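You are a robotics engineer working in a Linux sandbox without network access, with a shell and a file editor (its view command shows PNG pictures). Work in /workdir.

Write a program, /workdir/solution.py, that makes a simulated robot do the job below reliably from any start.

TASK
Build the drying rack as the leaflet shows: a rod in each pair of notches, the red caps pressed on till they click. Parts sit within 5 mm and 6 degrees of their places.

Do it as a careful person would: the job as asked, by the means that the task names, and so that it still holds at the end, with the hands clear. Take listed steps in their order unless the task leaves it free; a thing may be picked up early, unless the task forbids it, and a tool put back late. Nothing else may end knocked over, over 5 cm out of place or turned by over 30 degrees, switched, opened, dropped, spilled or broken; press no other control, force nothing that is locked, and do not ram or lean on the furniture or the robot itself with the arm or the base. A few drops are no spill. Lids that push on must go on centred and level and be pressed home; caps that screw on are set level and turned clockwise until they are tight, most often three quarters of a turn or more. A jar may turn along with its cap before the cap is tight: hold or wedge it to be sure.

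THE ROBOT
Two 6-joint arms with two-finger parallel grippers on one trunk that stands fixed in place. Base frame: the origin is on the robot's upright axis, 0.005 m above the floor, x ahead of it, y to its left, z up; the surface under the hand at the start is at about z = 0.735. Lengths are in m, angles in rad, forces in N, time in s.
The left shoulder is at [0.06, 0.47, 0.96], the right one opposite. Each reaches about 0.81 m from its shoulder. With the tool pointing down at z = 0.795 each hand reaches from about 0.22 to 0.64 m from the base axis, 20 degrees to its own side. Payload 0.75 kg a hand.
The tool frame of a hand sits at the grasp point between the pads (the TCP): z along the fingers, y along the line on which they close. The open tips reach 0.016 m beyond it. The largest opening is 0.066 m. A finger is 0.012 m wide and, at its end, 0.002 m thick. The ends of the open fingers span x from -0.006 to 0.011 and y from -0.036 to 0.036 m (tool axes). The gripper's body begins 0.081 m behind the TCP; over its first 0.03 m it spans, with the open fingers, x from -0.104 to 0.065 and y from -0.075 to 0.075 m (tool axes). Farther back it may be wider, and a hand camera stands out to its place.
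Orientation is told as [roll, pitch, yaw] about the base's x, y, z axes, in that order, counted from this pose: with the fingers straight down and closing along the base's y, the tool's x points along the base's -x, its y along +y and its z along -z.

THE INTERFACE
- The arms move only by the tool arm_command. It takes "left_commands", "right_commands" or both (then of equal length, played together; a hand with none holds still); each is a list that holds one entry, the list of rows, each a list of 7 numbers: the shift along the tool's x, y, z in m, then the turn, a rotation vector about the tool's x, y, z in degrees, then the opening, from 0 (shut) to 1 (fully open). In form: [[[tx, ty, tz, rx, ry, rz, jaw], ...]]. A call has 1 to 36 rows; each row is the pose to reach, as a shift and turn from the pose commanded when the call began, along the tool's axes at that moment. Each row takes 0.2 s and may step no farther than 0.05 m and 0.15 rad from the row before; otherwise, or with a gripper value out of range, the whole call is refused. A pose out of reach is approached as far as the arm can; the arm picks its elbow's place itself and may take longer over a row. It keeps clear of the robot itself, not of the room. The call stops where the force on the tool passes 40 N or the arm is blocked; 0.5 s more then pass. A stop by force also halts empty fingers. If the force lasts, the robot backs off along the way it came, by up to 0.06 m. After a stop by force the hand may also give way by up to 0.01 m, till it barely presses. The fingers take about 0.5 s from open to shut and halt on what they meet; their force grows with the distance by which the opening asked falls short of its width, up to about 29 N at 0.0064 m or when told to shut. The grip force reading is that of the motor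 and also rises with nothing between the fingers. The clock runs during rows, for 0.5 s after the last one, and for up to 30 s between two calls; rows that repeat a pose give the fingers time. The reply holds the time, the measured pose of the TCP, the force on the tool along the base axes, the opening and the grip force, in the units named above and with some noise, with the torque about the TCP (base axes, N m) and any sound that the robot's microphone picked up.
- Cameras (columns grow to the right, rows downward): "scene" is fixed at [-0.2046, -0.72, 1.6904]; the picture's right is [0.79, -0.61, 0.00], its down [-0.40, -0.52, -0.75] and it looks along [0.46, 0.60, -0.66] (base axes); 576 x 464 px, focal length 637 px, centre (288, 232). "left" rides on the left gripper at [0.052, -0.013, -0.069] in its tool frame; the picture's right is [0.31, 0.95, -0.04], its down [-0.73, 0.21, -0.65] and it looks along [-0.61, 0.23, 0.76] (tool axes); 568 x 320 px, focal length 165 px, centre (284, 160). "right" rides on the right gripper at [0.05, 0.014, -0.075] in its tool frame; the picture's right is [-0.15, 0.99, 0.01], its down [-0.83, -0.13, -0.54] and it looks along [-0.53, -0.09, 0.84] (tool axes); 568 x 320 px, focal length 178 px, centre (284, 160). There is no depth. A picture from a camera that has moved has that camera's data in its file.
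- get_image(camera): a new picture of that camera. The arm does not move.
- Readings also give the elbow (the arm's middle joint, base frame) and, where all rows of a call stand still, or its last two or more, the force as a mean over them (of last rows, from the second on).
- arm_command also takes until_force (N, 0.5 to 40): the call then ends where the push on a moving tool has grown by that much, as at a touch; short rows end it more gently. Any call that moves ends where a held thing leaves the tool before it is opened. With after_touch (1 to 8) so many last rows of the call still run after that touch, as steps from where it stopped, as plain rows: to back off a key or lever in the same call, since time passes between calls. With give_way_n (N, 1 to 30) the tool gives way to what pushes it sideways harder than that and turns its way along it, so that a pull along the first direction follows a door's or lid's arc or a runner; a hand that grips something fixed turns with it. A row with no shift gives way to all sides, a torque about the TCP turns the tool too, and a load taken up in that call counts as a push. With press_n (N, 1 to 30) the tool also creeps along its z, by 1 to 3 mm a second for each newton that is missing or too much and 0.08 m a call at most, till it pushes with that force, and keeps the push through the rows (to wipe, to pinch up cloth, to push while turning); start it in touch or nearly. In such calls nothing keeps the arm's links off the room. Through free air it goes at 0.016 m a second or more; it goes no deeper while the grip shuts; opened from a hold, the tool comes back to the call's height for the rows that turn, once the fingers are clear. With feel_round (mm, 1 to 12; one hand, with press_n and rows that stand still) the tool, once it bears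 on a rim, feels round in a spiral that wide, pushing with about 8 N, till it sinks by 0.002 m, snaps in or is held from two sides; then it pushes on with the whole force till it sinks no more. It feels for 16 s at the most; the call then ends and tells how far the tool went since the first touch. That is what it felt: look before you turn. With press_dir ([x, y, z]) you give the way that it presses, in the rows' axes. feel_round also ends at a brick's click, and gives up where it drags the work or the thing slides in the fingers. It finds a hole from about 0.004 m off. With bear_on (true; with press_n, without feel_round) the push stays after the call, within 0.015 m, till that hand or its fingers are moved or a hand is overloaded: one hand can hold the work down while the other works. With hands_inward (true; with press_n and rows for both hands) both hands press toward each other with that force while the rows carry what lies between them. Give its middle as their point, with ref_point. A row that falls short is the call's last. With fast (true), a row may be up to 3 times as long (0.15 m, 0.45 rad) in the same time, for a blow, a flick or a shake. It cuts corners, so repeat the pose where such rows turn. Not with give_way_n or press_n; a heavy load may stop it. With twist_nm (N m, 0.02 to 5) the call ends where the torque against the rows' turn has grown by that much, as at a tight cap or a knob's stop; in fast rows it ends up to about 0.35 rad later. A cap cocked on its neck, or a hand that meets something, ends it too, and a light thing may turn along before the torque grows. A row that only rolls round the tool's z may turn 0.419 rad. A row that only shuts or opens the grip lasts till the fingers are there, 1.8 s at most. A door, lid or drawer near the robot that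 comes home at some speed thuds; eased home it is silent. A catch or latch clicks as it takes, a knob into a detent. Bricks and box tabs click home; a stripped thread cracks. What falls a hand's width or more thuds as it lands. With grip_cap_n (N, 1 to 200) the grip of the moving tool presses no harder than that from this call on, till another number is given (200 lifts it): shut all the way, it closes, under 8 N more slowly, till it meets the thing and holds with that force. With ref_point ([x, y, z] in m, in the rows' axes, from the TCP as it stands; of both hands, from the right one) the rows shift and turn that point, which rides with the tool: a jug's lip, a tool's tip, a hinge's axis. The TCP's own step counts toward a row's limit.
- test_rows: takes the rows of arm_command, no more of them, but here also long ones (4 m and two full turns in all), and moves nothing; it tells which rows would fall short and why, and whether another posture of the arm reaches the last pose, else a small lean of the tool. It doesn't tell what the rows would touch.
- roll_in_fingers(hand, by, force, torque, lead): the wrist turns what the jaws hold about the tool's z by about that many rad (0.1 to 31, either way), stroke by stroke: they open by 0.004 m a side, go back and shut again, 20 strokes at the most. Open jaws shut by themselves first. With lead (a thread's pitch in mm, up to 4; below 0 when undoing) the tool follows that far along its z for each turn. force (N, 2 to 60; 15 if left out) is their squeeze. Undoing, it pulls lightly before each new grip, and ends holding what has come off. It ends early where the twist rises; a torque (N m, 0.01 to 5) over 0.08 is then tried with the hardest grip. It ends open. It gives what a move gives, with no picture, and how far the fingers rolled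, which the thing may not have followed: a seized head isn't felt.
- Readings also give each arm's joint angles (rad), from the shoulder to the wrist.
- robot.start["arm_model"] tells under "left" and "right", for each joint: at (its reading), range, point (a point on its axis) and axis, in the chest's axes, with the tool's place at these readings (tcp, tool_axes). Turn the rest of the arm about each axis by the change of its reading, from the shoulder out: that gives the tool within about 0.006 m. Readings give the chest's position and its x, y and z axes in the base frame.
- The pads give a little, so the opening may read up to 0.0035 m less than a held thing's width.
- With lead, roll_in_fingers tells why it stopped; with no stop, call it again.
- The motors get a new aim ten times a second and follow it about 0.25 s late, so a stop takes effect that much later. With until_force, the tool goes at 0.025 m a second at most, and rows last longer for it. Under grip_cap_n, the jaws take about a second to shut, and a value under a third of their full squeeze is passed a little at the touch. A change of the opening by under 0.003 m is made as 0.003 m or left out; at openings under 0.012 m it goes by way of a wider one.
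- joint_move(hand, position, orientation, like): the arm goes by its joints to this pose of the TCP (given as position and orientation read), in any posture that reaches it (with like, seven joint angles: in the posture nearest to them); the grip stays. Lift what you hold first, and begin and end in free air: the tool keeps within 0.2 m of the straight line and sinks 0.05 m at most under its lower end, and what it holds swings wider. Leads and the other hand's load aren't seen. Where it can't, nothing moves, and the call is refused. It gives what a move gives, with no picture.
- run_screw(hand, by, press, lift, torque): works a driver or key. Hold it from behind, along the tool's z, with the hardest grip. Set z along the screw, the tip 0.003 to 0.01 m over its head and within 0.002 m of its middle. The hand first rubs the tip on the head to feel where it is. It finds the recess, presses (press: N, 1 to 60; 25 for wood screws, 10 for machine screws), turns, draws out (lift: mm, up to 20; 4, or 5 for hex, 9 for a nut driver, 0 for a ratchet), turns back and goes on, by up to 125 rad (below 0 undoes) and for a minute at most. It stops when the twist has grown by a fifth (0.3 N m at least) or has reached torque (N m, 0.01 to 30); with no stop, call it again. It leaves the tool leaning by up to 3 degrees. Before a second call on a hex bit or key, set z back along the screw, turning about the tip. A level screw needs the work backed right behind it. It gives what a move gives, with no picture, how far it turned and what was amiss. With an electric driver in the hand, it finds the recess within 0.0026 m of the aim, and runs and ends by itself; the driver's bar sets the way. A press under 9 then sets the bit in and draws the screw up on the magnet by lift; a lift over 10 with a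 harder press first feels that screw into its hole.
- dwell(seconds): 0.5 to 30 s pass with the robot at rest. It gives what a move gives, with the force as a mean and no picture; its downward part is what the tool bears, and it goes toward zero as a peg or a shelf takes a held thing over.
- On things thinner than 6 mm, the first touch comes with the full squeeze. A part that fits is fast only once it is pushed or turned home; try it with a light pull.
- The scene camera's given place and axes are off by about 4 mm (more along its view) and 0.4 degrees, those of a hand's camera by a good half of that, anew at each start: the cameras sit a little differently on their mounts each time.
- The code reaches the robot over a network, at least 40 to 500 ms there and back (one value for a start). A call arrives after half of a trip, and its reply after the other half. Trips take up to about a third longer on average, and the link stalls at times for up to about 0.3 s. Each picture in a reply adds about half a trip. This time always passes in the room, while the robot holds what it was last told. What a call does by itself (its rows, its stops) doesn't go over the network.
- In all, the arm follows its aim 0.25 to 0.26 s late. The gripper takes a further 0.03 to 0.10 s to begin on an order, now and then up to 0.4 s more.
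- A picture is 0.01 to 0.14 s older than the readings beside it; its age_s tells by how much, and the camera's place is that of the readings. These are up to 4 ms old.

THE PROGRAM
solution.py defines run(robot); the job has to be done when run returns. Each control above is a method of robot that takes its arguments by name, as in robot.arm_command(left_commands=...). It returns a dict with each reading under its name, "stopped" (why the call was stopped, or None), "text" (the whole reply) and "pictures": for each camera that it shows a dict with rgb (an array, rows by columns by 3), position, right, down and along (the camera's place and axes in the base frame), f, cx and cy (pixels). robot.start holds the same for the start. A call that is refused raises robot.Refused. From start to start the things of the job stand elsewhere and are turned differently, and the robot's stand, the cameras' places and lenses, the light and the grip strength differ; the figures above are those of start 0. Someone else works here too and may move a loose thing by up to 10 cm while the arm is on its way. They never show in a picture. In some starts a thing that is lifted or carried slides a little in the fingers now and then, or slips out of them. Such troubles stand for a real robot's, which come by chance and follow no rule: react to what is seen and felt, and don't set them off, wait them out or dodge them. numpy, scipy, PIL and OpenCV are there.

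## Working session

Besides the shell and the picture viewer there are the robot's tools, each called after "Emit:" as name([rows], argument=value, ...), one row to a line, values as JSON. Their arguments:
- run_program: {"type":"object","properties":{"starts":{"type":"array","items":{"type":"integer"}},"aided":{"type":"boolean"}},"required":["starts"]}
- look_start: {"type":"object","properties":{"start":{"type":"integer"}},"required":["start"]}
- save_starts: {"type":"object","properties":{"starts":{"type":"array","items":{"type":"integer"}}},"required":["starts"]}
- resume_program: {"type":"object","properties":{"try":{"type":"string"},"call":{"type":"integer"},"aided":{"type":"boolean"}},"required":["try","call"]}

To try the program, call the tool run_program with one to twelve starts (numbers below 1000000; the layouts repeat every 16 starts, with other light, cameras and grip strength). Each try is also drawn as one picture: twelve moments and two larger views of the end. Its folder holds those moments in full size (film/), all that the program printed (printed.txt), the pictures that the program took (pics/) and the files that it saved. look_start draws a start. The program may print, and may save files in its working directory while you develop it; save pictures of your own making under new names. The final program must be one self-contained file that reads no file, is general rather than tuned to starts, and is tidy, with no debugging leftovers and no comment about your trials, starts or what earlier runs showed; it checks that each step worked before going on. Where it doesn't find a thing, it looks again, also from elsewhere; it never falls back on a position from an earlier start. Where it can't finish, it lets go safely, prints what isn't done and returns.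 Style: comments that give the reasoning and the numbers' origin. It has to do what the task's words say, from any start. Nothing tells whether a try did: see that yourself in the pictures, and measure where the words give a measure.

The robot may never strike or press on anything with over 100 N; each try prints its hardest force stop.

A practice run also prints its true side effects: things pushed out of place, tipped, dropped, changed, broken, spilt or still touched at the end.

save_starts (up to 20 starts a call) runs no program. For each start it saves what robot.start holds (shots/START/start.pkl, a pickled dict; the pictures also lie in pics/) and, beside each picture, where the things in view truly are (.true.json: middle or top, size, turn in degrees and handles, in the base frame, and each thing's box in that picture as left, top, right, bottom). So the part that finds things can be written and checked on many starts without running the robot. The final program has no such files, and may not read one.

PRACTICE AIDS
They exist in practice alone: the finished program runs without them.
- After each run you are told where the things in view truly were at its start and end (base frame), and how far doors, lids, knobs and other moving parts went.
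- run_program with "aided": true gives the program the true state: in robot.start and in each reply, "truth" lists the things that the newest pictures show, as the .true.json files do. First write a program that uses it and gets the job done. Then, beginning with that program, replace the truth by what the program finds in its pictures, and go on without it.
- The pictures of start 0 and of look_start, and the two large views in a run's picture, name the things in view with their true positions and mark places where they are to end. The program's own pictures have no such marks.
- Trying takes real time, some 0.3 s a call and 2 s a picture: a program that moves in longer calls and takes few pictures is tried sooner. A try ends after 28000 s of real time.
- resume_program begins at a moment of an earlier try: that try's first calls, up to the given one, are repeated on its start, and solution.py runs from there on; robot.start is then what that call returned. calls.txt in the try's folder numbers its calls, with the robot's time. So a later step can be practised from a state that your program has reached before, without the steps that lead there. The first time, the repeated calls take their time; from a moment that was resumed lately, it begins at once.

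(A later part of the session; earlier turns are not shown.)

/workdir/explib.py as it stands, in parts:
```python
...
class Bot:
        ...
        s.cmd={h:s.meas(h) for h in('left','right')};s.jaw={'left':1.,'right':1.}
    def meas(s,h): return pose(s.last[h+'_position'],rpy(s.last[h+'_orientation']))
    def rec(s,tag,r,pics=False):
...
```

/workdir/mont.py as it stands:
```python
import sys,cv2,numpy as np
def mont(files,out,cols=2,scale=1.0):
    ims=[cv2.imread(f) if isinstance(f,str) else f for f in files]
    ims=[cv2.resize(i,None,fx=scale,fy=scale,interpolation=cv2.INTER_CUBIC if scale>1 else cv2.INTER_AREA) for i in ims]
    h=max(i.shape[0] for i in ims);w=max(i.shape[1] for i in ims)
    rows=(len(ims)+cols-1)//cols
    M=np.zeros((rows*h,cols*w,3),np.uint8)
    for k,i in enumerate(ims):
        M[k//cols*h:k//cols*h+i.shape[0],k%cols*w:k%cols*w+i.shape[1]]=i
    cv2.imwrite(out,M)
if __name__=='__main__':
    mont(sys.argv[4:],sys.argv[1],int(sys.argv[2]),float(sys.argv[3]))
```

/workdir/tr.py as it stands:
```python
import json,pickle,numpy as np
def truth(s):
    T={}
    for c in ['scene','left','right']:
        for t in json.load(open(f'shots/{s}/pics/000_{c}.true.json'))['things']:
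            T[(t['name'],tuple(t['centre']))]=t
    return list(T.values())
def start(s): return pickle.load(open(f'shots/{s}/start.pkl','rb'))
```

```bash
cd /workdir; grep -v None runs/004_start3/printed.txt | cut -c1-300; cat > show.py <<'E'
import sys,pickle,cv2
from mont import mont
def pics(run,tag=None):
    L=pickle.load(open(run+'/log.pkl','rb'))
    return [(i,c,p) for i,d in enumerate(L) if 'pictures' in d and (tag is None or d['tag'] in tag.split(',')) for c,p in d['pictures'].items()]
if __name__=='__main__':
    ims=[]
    for i,c,p in pics(sys.argv[1],sys.argv[2]):
        im=p['rgb'][:,:,::-1].copy();cv2.putText(im,str(i),(5,15),0,.5,(255,0,255),2);ims.append(im)
    mont(ims,'tmp/a.png',int(sys.argv[3]),float(sys.argv[4]))
E
python3 show.py runs/004_start3 grip,sock,jaw 3 1
```

```text
right t 262.9 wall 3.0 err mm [-14.5  -5.   -0.6] deg [-0.4   0.11 -0.11] F [-1.6, -0.9, 0.5] open 0.0 stopped in row 8 (right hand): the held thing left the tool; the commanded pose is now the measured one
```

View /workdir/tmp/a.png

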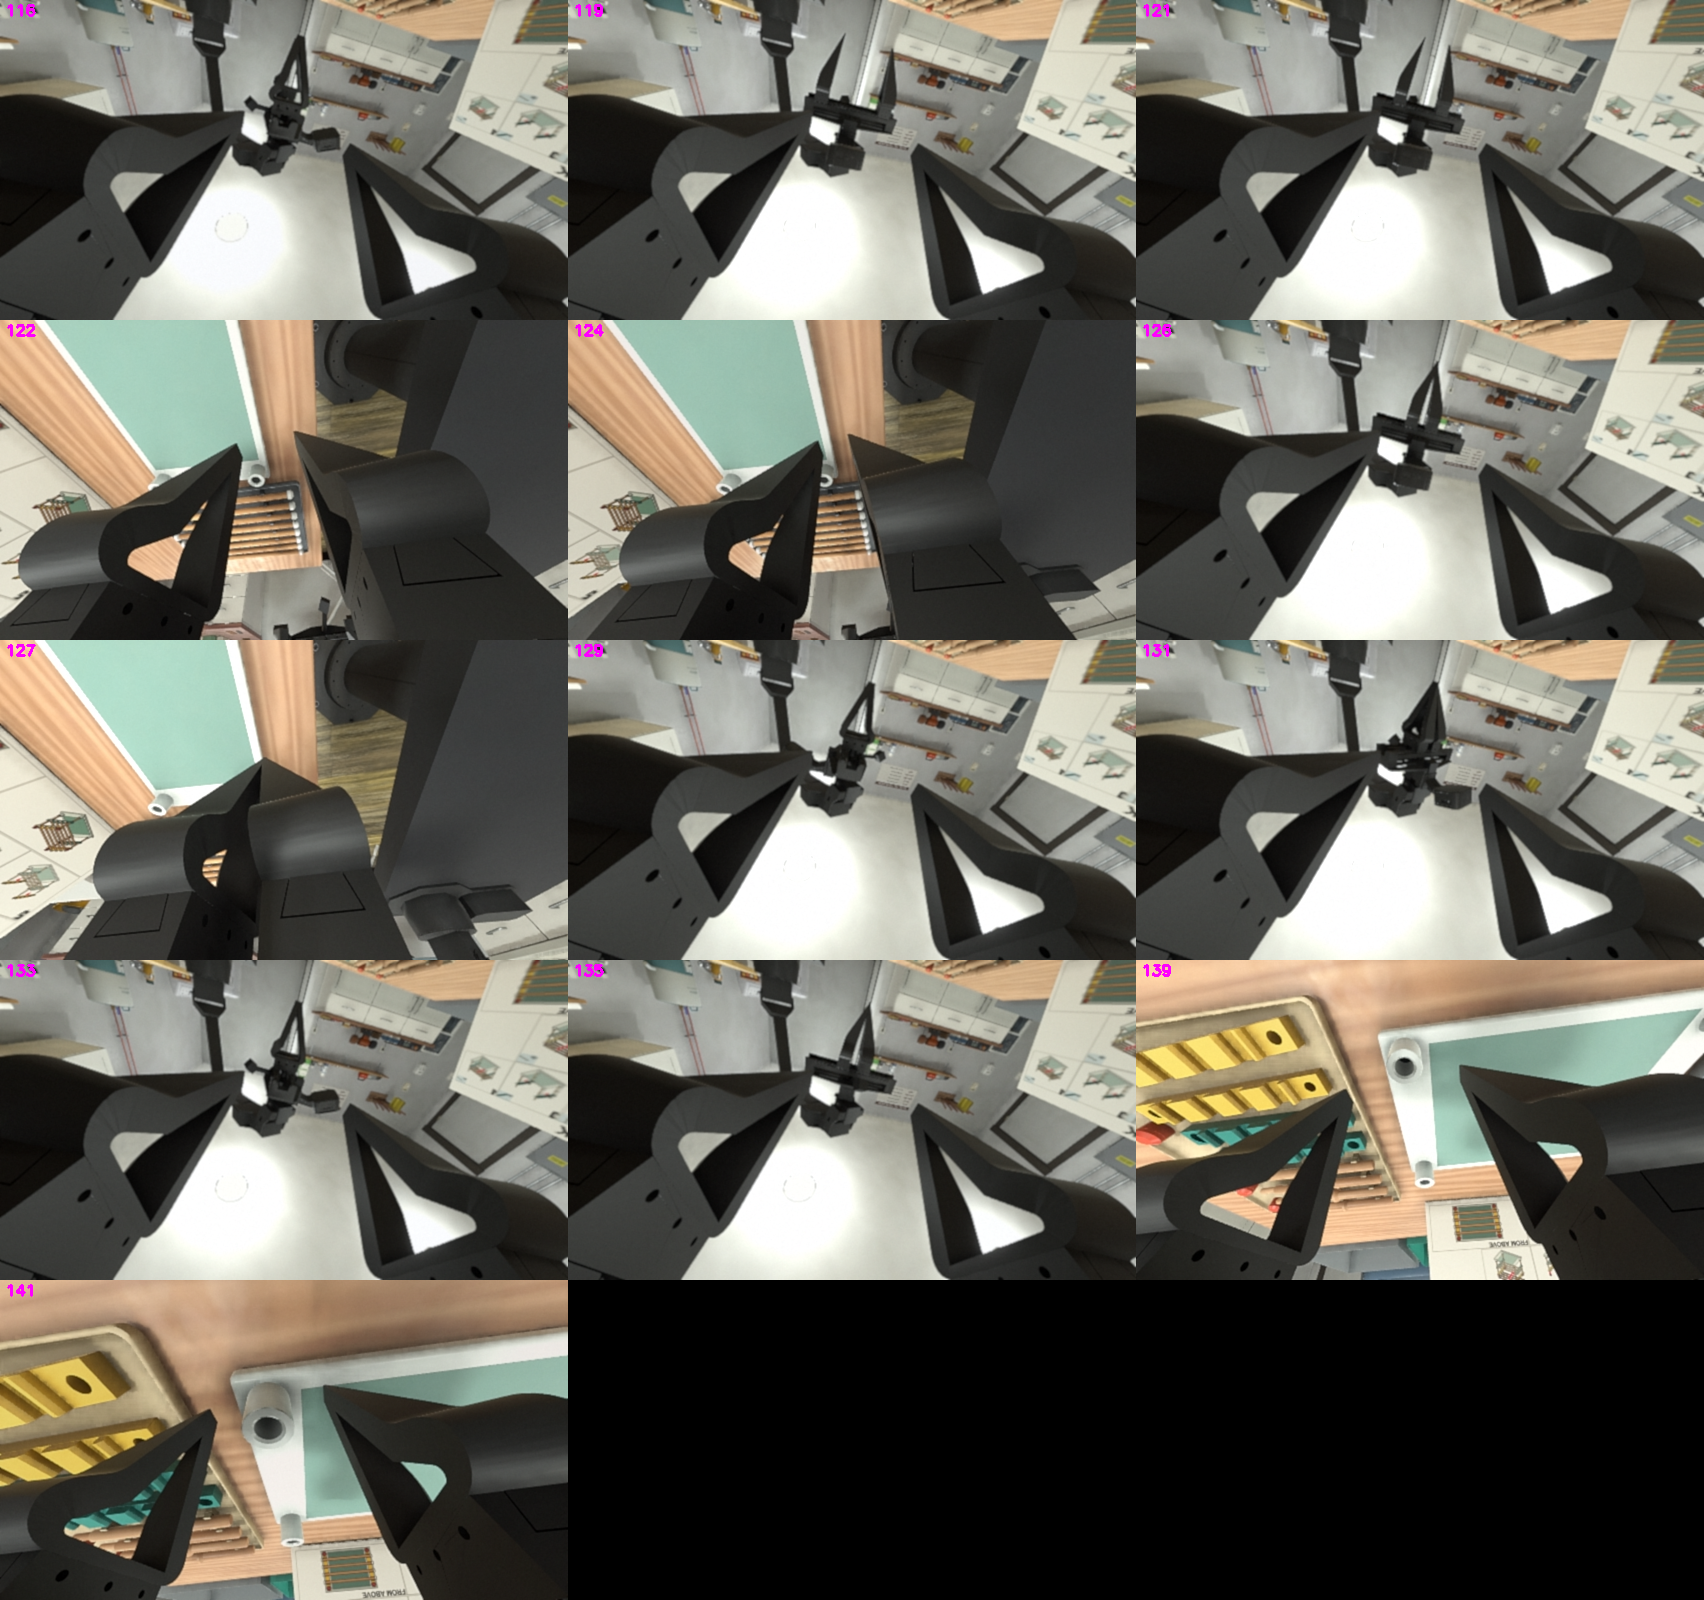

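```bash
cd /workdir; python3 -c "
from show import *
P=pics('runs/004_start3','leaf')
mont([p['rgb'][::-1,::-1,::-1].copy() for i,c,p in P],'tmp/b.png',1,2.5)"; python3 show.py runs/004_start3 base,tray,rods 6 .55
```

```text
(no output)
```

View /workdir/tmp/b.png

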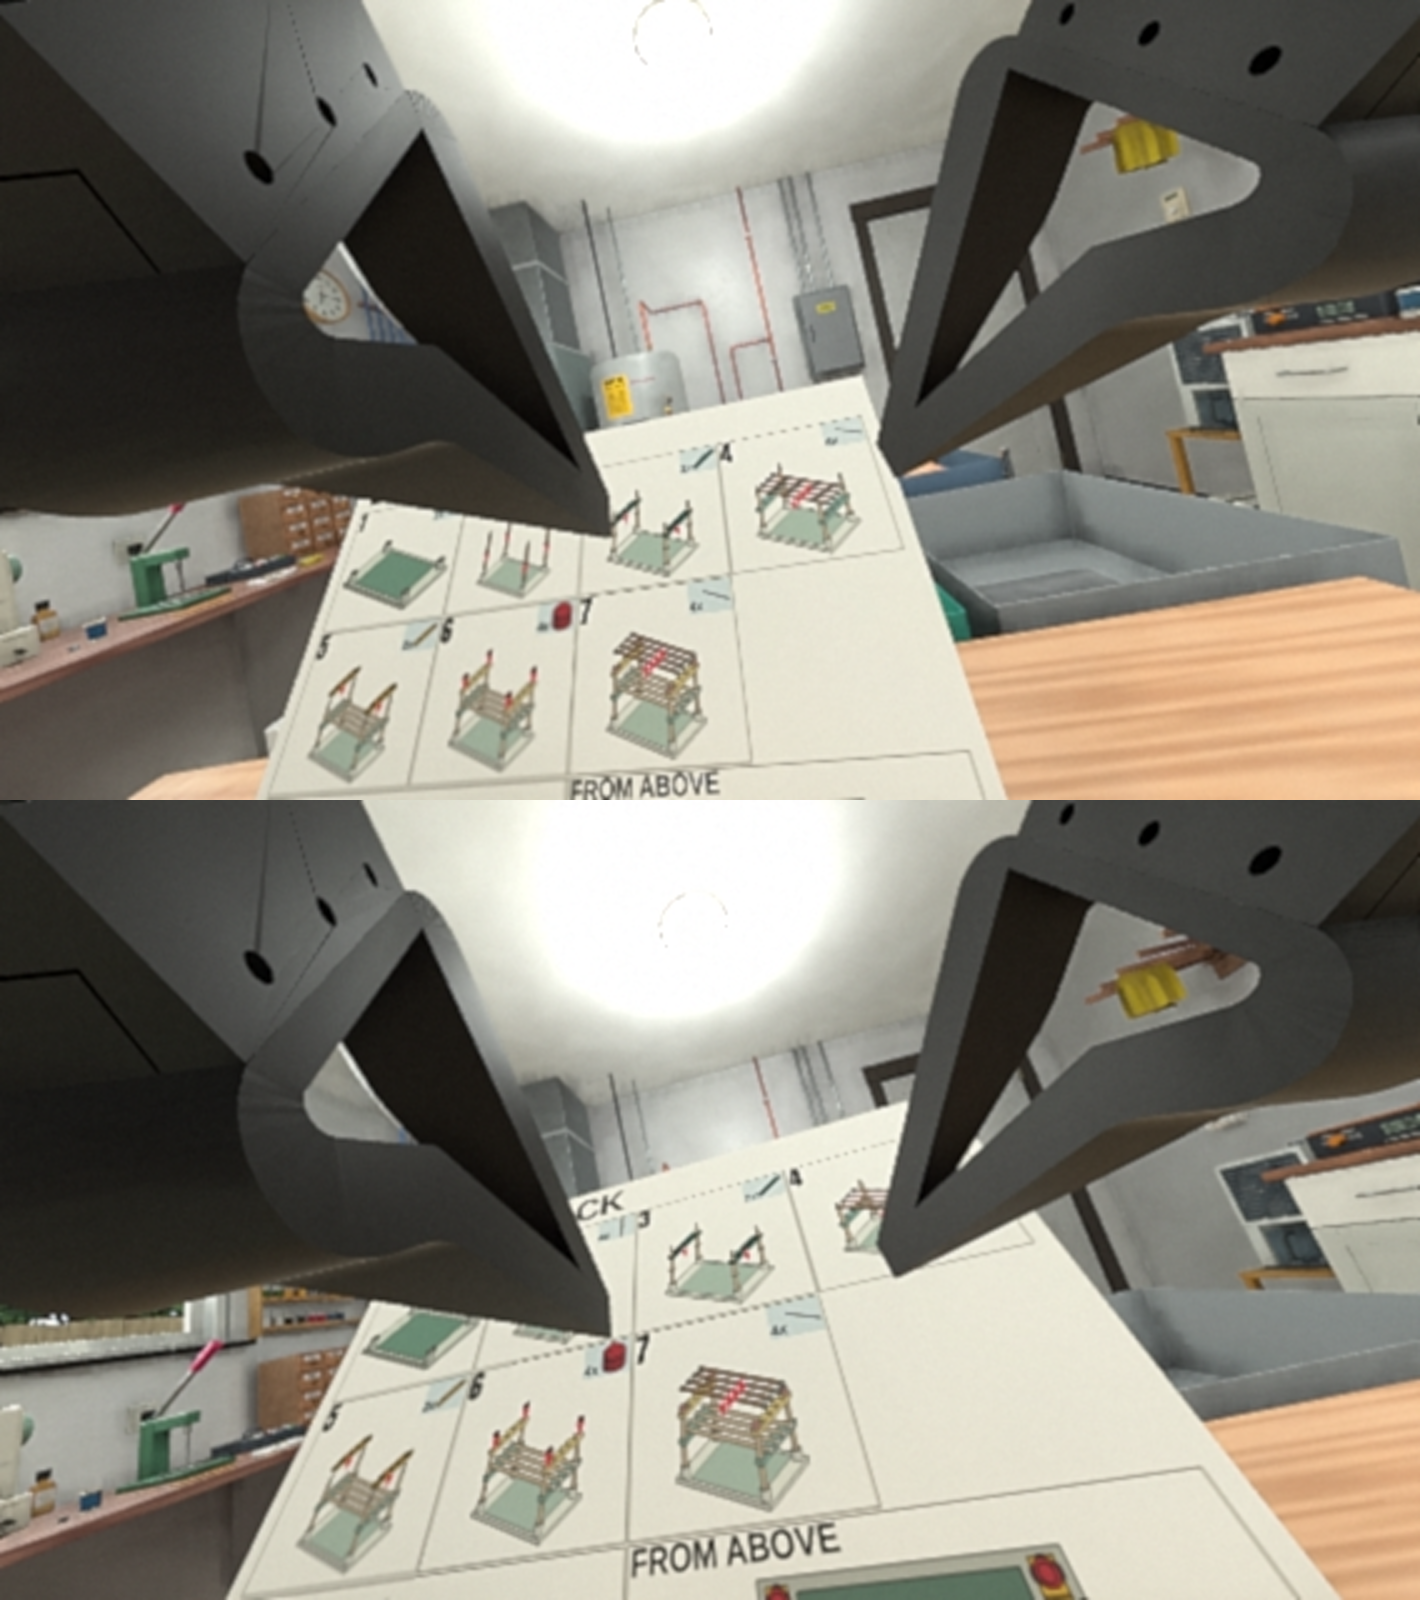

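View /workdir/tmp/a.png

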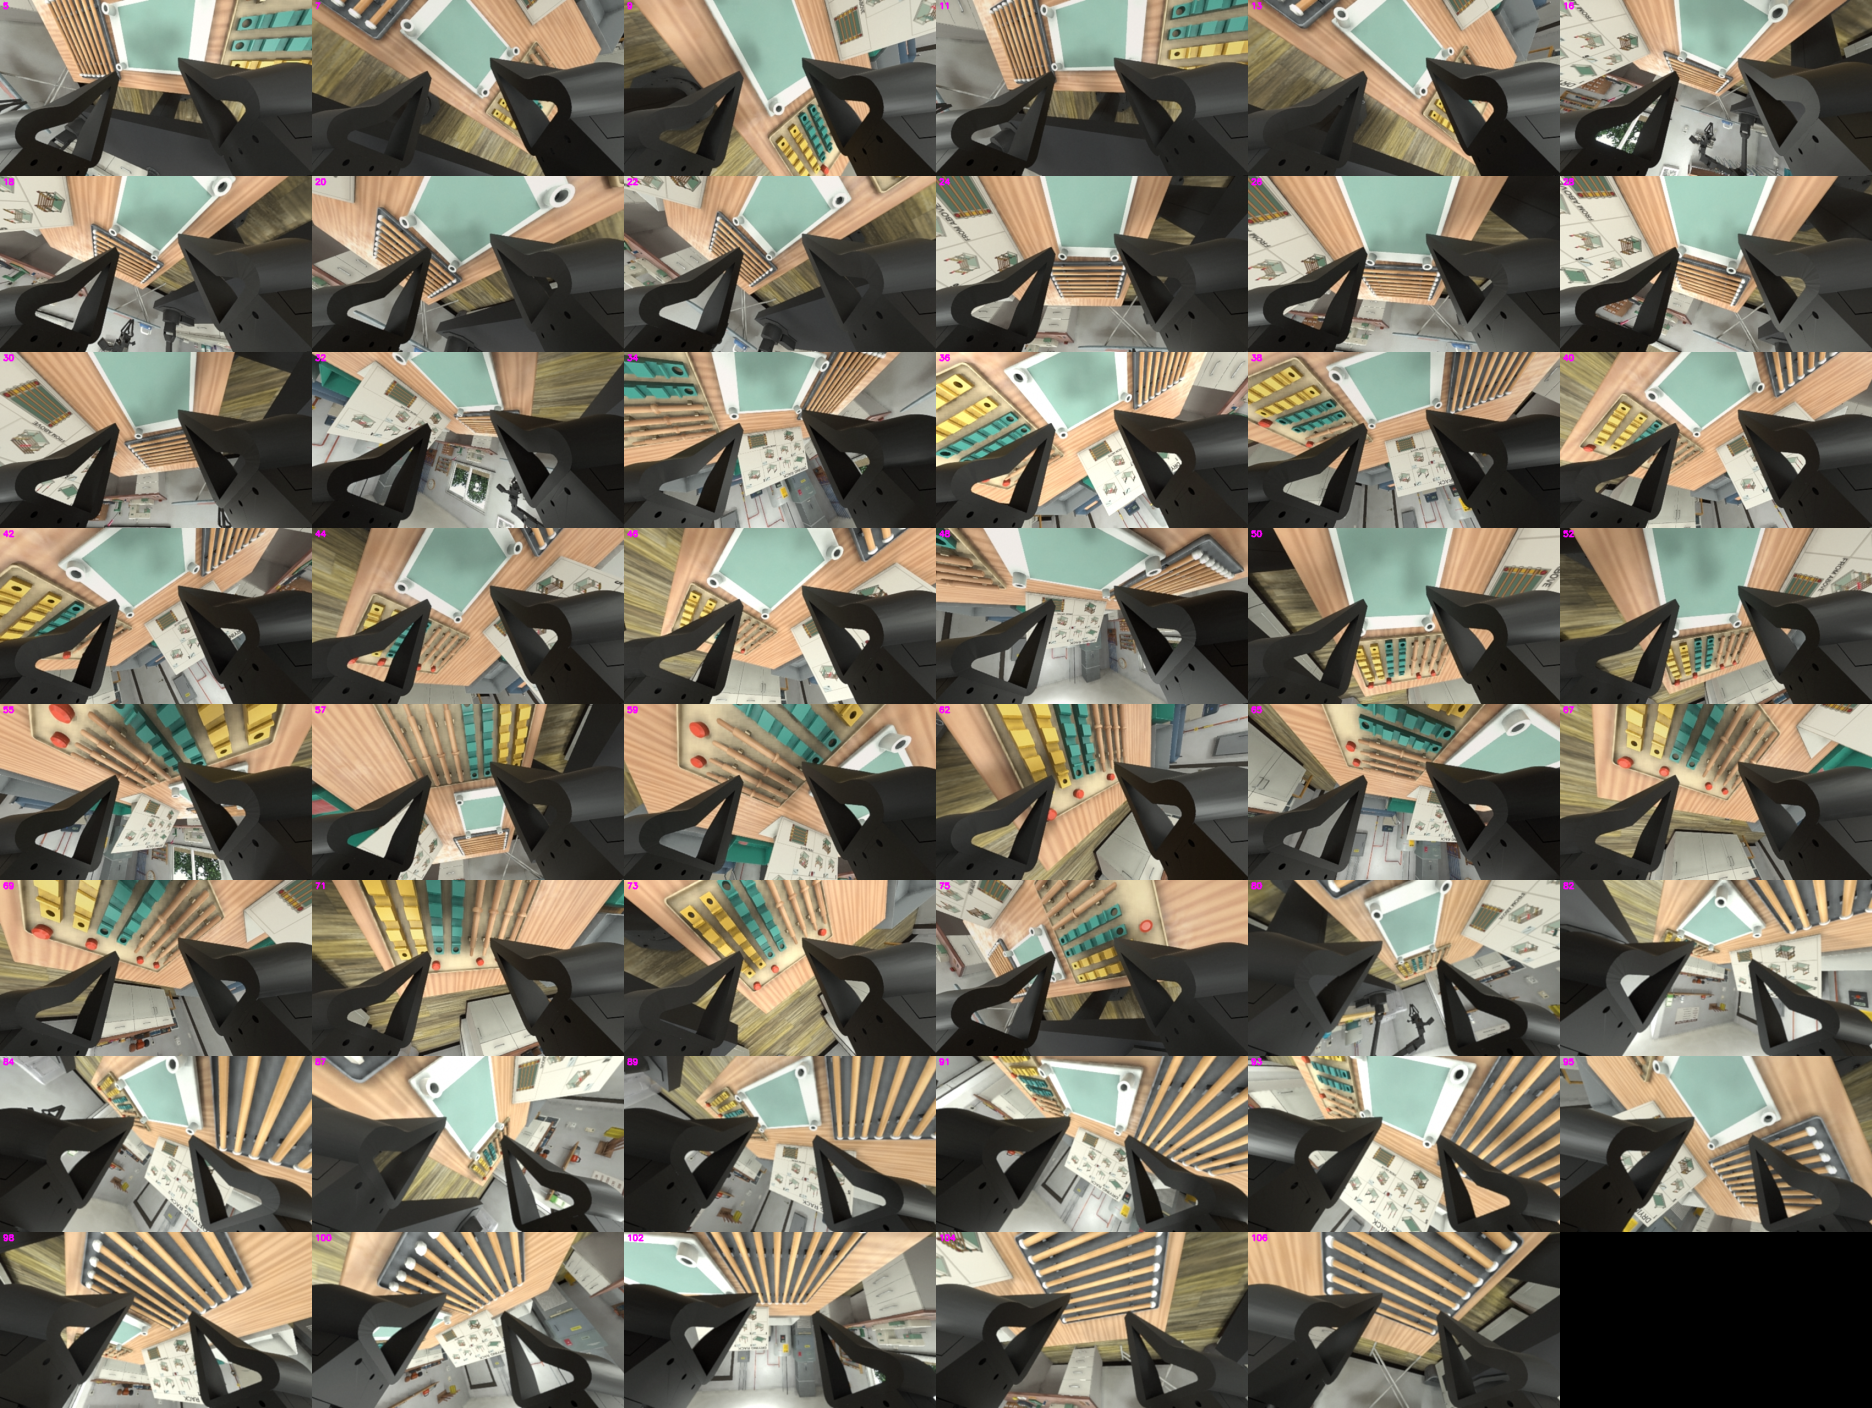

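```bash
cd /workdir
cat > zoom.py <<'E'
import sys,cv2,numpy as np
def zoom(im,x0,y0,x1,y1,k,step=10):
    z=cv2.resize(im[y0:y1,x0:x1],None,fx=k,fy=k,interpolation=cv2.INTER_CUBIC)
    for x in range(-(-x0//step)*step,x1,step):
        cv2.line(z,(int((x-x0)*k),0),(int((x-x0)*k),6),(255,0,255),1);cv2.putText(z,str(x),(int((x-x0)*k)-10,18),0,.35,(255,0,255),1)
    for y in range(-(-y0//step)*step,y1,step):
        cv2.line(z,(0,int((y-y0)*k)),(6,int((y-y0)*k)),(255,0,255),1);cv2.putText(z,str(y),(8,int((y-y0)*k)+4),0,.35,(255,0,255),1)
    return z
E
python3 -c "
from zoom import *;from show import *
a=cv2.imread('runs/002_start3/pics/004_right.png')
P={i:p['rgb'][:,:,::-1].copy() for i,c,p in pics('runs/004_start3')}
mont([zoom(a,80,0,410,130,4.5,20),zoom(P[141],0,30,330,160,4.5,20),zoom(P[106],150,0,480,130,4.5,20)],'tmp/a.png',1)"
```

```text
(no output)
```

View /workdir/tmp/a.png

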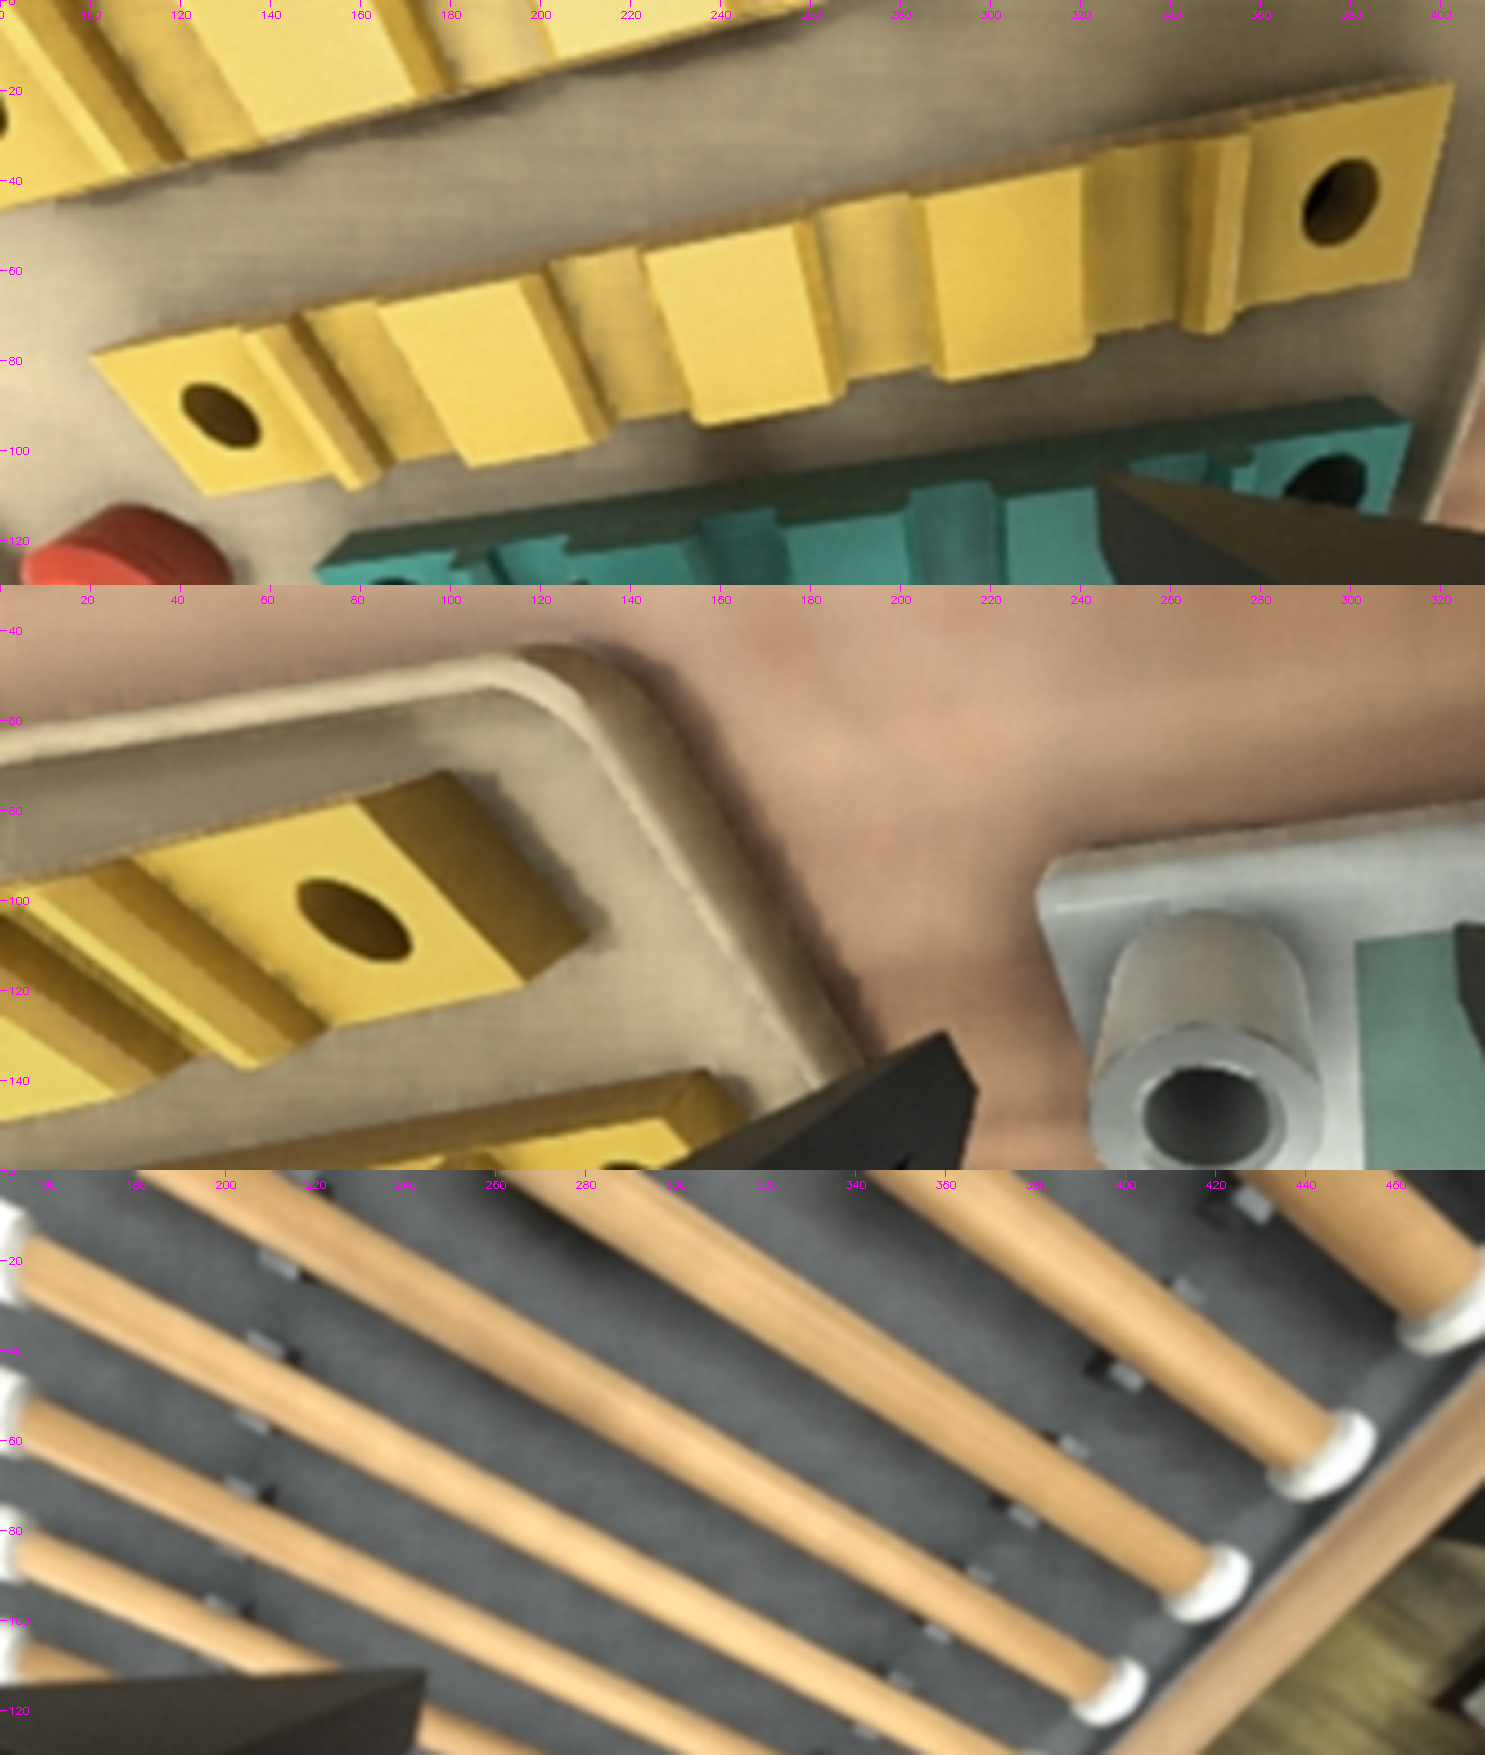

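```bash
cd /workdir; mkdir -p src; cat > src/a_math.py <<'E'
import itertools

import cv2
import numpy as np
from scipy.spatial import ConvexHull
from scipy.spatial.transform import Rotation

MM, DEG = 1e-3, np.pi / 180
EX, EY, EZ = np.eye(3)
HANDS = ("left", "right")
OTHER = {"left": "right", "right": "left"}


# ---------------------------------------------------------------- geometry

def norm(v):
    return np.sqrt(np.sum(np.square(v), axis=-1))


def unit(v):
    return np.asarray(v) / np.maximum(norm(v), 1e-12)[..., None]


def wrap(angle, period=2 * np.pi):
    return (angle + period / 2) % period - period / 2


def rot(vector):
    return cv2.Rodrigues(np.array(vector, float))[0]


def rotvec(R):
    return Rotation.from_matrix(R).as_rotvec()


def pose(p=(0, 0, 0), R=np.eye(3)):
    T = np.eye(4)
    T[:3, :3], T[:3, 3] = R, p
    return T


def inv(T):
    return pose(-T[:3, :3].T @ T[:3, 3], T[:3, :3].T)


def apply(T, points):
    return np.asarray(points) @ T[:3, :3].T + T[:3, 3]


def nudge(v):
    """The pose of a small motion: three shifts, then a rotation vector."""
    return pose(v[:3], rot(v[3:]))


def shifted(T, by):
    return pose(T[:3, 3] + by, T[:3, :3])


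def gap(A, B):
    """Shift and turn, in the outer frame's axes, that take pose A to pose B."""
    return np.r_[B[:3, 3] - A[:3, 3], rotvec(B[:3, :3] @ A[:3, :3].T)]


def advanced(T, v):
    """The inverse of gap: advanced(A, gap(A, B)) is B."""
    return pose(T[:3, 3] + v[:3], rot(v[3:]) @ T[:3, :3])


def heading(v):
    return np.arctan2(v[1], v[0])


def swing(a, b):
    """The smallest rotation that takes direction a to direction b."""
    axis = np.cross(a, b)
    return rot(unit(axis) * np.arctan2(norm(axis), np.dot(a, b)))
E
cat > geo.py <<'E'
exec(open('/workdir/src/a_math.py').read())
class Shape:
    """mm units in builder"""
    def __init__(s): s.rows=[];s.cyl=[];s.poly=[]
    def line(s,a,b,n,tag=0):
        a,b=np.array(a,float),np.array(b,float)
        for t in (np.arange(n)+.5)/n: s.rows.append([*(a+t*(b-a)),*((b-a)/n),0,tag])
    def ring(s,x,y,z,r,n=24,tag=0):
        for t in np.arange(n)*2*np.pi/n:
            c,d=np.cos(t),np.sin(t);k=2*np.pi*r/n
            s.rows.append([x+r*c,y+r*d,z,-d*k,c*k,0,0,tag])
    def tube(s,x,y,z0,z1,r,n,tag=0):
        for t in (np.arange(n)+.5)/n:
            for sd in(-1,1): s.rows.append([x,y,z0+t*(z1-z0),0,0,(z1-z0)/n,sd*r,tag])
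        s.cyl.append((x,y,z0,z1,r))
    def block(s,lo,hi): s.poly.append((np.array(lo,float),np.array(hi,float)))
    def done(s): s.A=np.array(s.rows);return s
    def pts(s,c):
        A=s.A;X=A[:,:3].copy();r=A[:,6]
        e=c[:2]-X[:,:2];d=norm(e);e=e/d[:,None];k=np.minimum(abs(r)/d,1)
        X[:,:2]+=abs(r)[:,None]*k[:,None]*e+(r*np.sqrt(1-k*k))[:,None]*np.c_[-e[:,1],e[:,0]]
        return X,A[:,3:6]
    def hides(s,c,X,sh=.25):
        D=X-c;out=np.zeros(len(X),bool)
        with np.errstate(all='ignore'):
            for lo,hi in s.poly:
                a,b=(lo+sh-c)/D,(hi-sh-c)/D
                out|=np.maximum(np.minimum(a,b).max(1),0)<np.minimum(np.maximum(a,b).min(1),1)
            for x,y,z0,z1,r in s.cyl:
                o=c[:2]-[x,y];aa=(D[:,:2]**2).sum(1);m=-(D[:,:2]@o)/aa;h=np.sqrt(m*m-(o@o-(r-sh)**2)/aa)
                a,b=(z0+sh-c[2])/D[:,2],(z1-sh-c[2])/D[:,2]
                out|=np.maximum(np.maximum(m-h,np.minimum(a,b)),0)<np.minimum(np.minimum(m+h,np.maximum(a,b)),1)
        return out
G0=dict(bl=145,bw=100,bh=12,su=127,sv=82,sr=14,sh=45,hr=7.8,hz=43.5,ml=108,mw=90,mz=12.3,
 rl=94,rw=11,rb=14,rh=22,pitch=32,nb=6.5,nt=8.5,ot=61,ob=63,hx=82,th=8,yh=5,
 pl=196,pr=7,c0=84,c1=88,cr=11,ps=172,pin=4.3,ptr=3,
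 dl=150,dr=6,dk=143,dkr=9,
 kr=11,kh=18,kt=8,kc=15)
def base(g):
    s=Shape();l,w,h=g['bl'],g['bw'],g['bh']
    s.block([-l,-w,0],[l,w,h])
    for z in(0.5,h-.5):
        for k in(-1,1):
            s.line([-l+6,k*w,z],[l-6,k*w,z],50,1);s.line([k*l,-w+6,z],[k*l,w-6,z],35,1)
    for k in(-1,1):
        s.line([-g['ml'],k*g['mw'],g['mz']],[g['ml'],k*g['mw'],g['mz']],50,2);s.line([k*g['ml'],-g['mw'],g['mz']],[k*g['ml'],g['mw'],g['mz']],45,2)
        for j in(-1,1):
            x,y=k*g['su'],j*g['sv']
            s.tube(x,y,h,g['sh'],g['sr'],10,3);s.ring(x,y,g['sh'],g['sr'],32,4);s.ring(x,y,g['sh'],g['hr'],24,5)
    return s.done()
def rail(g,hole):
    s=Shape();l,w,b,h=g['rl'],g['rw'],g['rb'],g['rh']
    pr=[(-l,0,0),(-l,b,5),(-g['ob'],b,12),(-g['ot'],h,3)]
    for k in(-1.5,-.5,.5,1.5):
        x=k*g['pitch'];pr+=[(x-g['nt'],h,1 if k<-1 else 6),(x-g['nb'],b,3),(x+g['nb'],b,5),(x+g['nt'],h,3)]
    pr+=[(g['ot'],h,1),(g['ob'],b,3),(l,b,12),(l,0,5),(-l,0,70)]
    for i,((x0,z0,_),(x1,z1,n)) in enumerate(zip(pr,pr[1:])):
        for y in(-w,w): s.line([x0,y,z0],[x1,y,z1],n,1)
        s.line([x1,-w,z1],[x1,w,z1],8,2)
    s.block([-l,-w,0],[l,w,b])
    for i in range(3,20,4): s.block([pr[i][0],-w,b-1],[pr[i+1][0],w,h])
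    for k in(-1,1): s.ring(k*g['hx'],0,b,g[hole],24,3)
    return s.done()
def post(g):
    s=Shape()
    s.tube(0,0,1,g['c0']-2,g['pr'],30,1);s.tube(0,0,g['c0'],g['c1'],g['cr'],2,2);s.tube(0,0,g['c1'],g['ps'],g['pr'],30,1);s.tube(0,0,g['ps']+1,g['pl']-3,g['pin'],8,3)
    s.ring(0,0,0.3,g['pr']-.5,20,4);s.ring(0,0,g['c0'],g['cr'],24,5);s.ring(0,0,g['c1'],g['cr'],24,5);s.ring(0,0,g['ps'],g['pr']-.3,20,6);s.ring(0,0,g['pl'],g['ptr'],10,7)
    s.cyl+=[(0,0,0.3,g['ps'],g['pr']-.5),(0,0,1,g['pl'],g['ptr'])]
    return s.done()
def rod(g):
    s=Shape();s.tube(0,0,-g['dk'],g['dk'],g['dr'],80,1)
    for k in(-1,1):
        s.tube(0,0,*sorted([k*g['dk'],k*g['dl']]),g['dkr'],2,2);s.ring(0,0,k*g['dk'],g['dkr'],24,3);s.ring(0,0,k*g['dl'],g['dkr']-1,24,4);s.ring(0,0,k*g['dk'],g['dr'],16,5)
    return s.done()
def cap(g):
    s=Shape();s.tube(0,0,0,g['kc'],g['kr'],6,1);s.ring(0,0,0,g['kr'],32,2);s.ring(0,0,g['kc'],g['kr'],32,3);s.ring(0,0,g['kh'],g['kt'],24,4);s.cyl.append((0,0,0,g['kh'],g['kt']))
    return s.done()
def shapes(g): return dict(base=base(g),teal=rail(g,'th'),yellow=rail(g,'yh'),post=post(g),rod=rod(g),cap=cap(g))
def campose(p):
    R=np.c_[p['right'],p['down'],p['along']];u,_,v=np.linalg.svd(R);return pose(p['position'],u@v)
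def proj(p,C,X):
    Y=(X-C[:3,3])@C[:3,:3];return Y[:,:2]/Y[:,2:]*p['f']+[p['cx']-.5,p['cy']-.5],Y[:,2]
def prep(p):
    im=p['rgb'].astype(np.float32)
    p['im']=cv2.GaussianBlur(im,(0,0),.6)@np.float32([[.33,1,.5],[.33,-1,.5],[.33,0,-1]])
def edges(p,uv,t,D):
    n=np.c_[-t[:,1],t[:,0]];d=np.arange(-D-1,D+1.01,.5)
    prof=0
    for k in(-1,0,1):
        m=(uv[:,None]+k*t[:,None]+d[None,:,None]*n[:,None]).astype(np.float32)
        prof=prof+cv2.remap(p['im'],m[...,0],m[...,1],cv2.INTER_CUBIC,borderMode=cv2.BORDER_REPLICATE)/3
    g=norm(prof[:,2:]-prof[:,:-2]);d=d[2:-2]
    a,b,c=g[:,:-2],g[:,1:-1],g[:,2:]
    pk=(b>=a)&(b>c)&(b>3)
    off=d+.25*(a-c)/np.minimum(a-2*b+c,-1e-6)
    sc=np.where(pk,np.sqrt(b)*np.exp(-off**2/(2*(D/2)**2)),0);k=sc.argmax(1);i=np.arange(len(k))
    return n,off[i,k],np.where(sc[i,k]>0,b[i,k],0)
def visible(p,C,objs,SH,k):
    out=[]
    for kind,T in objs:
        c=apply(inv(T),C[:3,3])/k/MM;X,t=SH[kind].pts(c);W=apply(T,X*k*MM)
        uv,z=proj(p,C,W);uv2,_=proj(p,C,apply(T,(X+.1*t)*k*MM));tt=(uv2-uv)*10
        H,Wd=p['rgb'].shape[:2]
        ok=(z>.02)&(uv[:,0]>3)&(uv[:,0]<Wd-4)&(uv[:,1]>3)&(uv[:,1]<H-4)
        i=np.flatnonzero(ok)
        if 'mask' in p: i=i[~p['mask'][uv[i,1].astype(int),uv[i,0].astype(int)]]
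        for k2,T2 in objs:
            if len(i): I=inv(T2);i=i[~SH[k2].hides(apply(I,C[:3,3])/k/MM,apply(I,W[i])/k/MM)]
        out.append((i,W[i],uv[i],unit(tt[i]),norm(tt[i])))
    return out
def draw(p,V,z=3):
    im=cv2.resize(p['rgb'][:,:,::-1],None,fx=z,fy=z,interpolation=cv2.INTER_CUBIC)
    for i,W,uv,t,l in V:
        for u in (uv+.5)*z-.5: cv2.circle(im,(int(round(u[0])),int(round(u[1]))),1 if z>3 else 0,(255,0,200),-1)
    return im
E
cat > fit1.py <<'E'
from geo import *
from show import pics,mont
from tr import truth
import pickle
k=.307/.29
objs=[]
for t in truth(3):
    n=t['name'];c=np.array(t['centre']);a=t['yaw']*DEG
    if 'base' in n: objs.append(('base',pose([*c[:2],.7482],rot(EZ*a))))
    if 'rail' in n: objs.append((n.split()[0],pose([*c[:2],.7535],rot(EZ*(a+np.pi/2)))))
    if 'post' in n:
        R=swing(EZ,[np.cos(a+np.pi/2),np.sin(a+np.pi/2),0]);objs.append(('post',pose(c-R[:,2]*.098*k,R)))
    if 'rod' in n:
        R=swing(EZ,[np.cos(-4*DEG),np.sin(-4*DEG),0]);objs.append(('rod',pose(c,R)))
        if c[1]>.34: objs.append(('rod',pose(c+[.0023,.034,0],R)))
P=pics('runs/004_start3')
i,c,p=P[0];C=campose(p)
im=p['rgb'].astype(float);m=((im[...,0]>1.9*im[...,1])&(im[...,0]>110)).astype(np.uint8)
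n,l,st,ce=cv2.connectedComponentsWithStats(m)
for s,u in zip(st[1:],ce[1:]):
    d=C[:3,:3]@[(u[0]+.5-p['cx'])/p['f'],(u[1]+.5-p['cy'])/p['f'],1];X=C[:3,3]+d*(.765-C[2,3])/d[2]
    if 40<s[4]<200 and X[1]<-.4: print(X);objs.append(('cap',pose([*X[:2],.7535])))
pickle.dump(objs,open('tmp/objs.pkl','wb'))
SH=shapes(G0);ims=[]
for i,c,p in P:
    if i in(7,36,71,84,104,139): ims.append(draw(p,visible(p,campose(p),objs,SH,k),4))
mont(ims,'tmp/a.png',2,.4)
E
python3 fit1.py
```

```text
[ 0.59266888 -0.54368734  0.765     ]
[ 0.52434971 -0.54205724  0.765     ]
[ 0.38961406 -0.53294874  0.765     ]
[ 0.31028327 -0.53778048  0.765     ]
```

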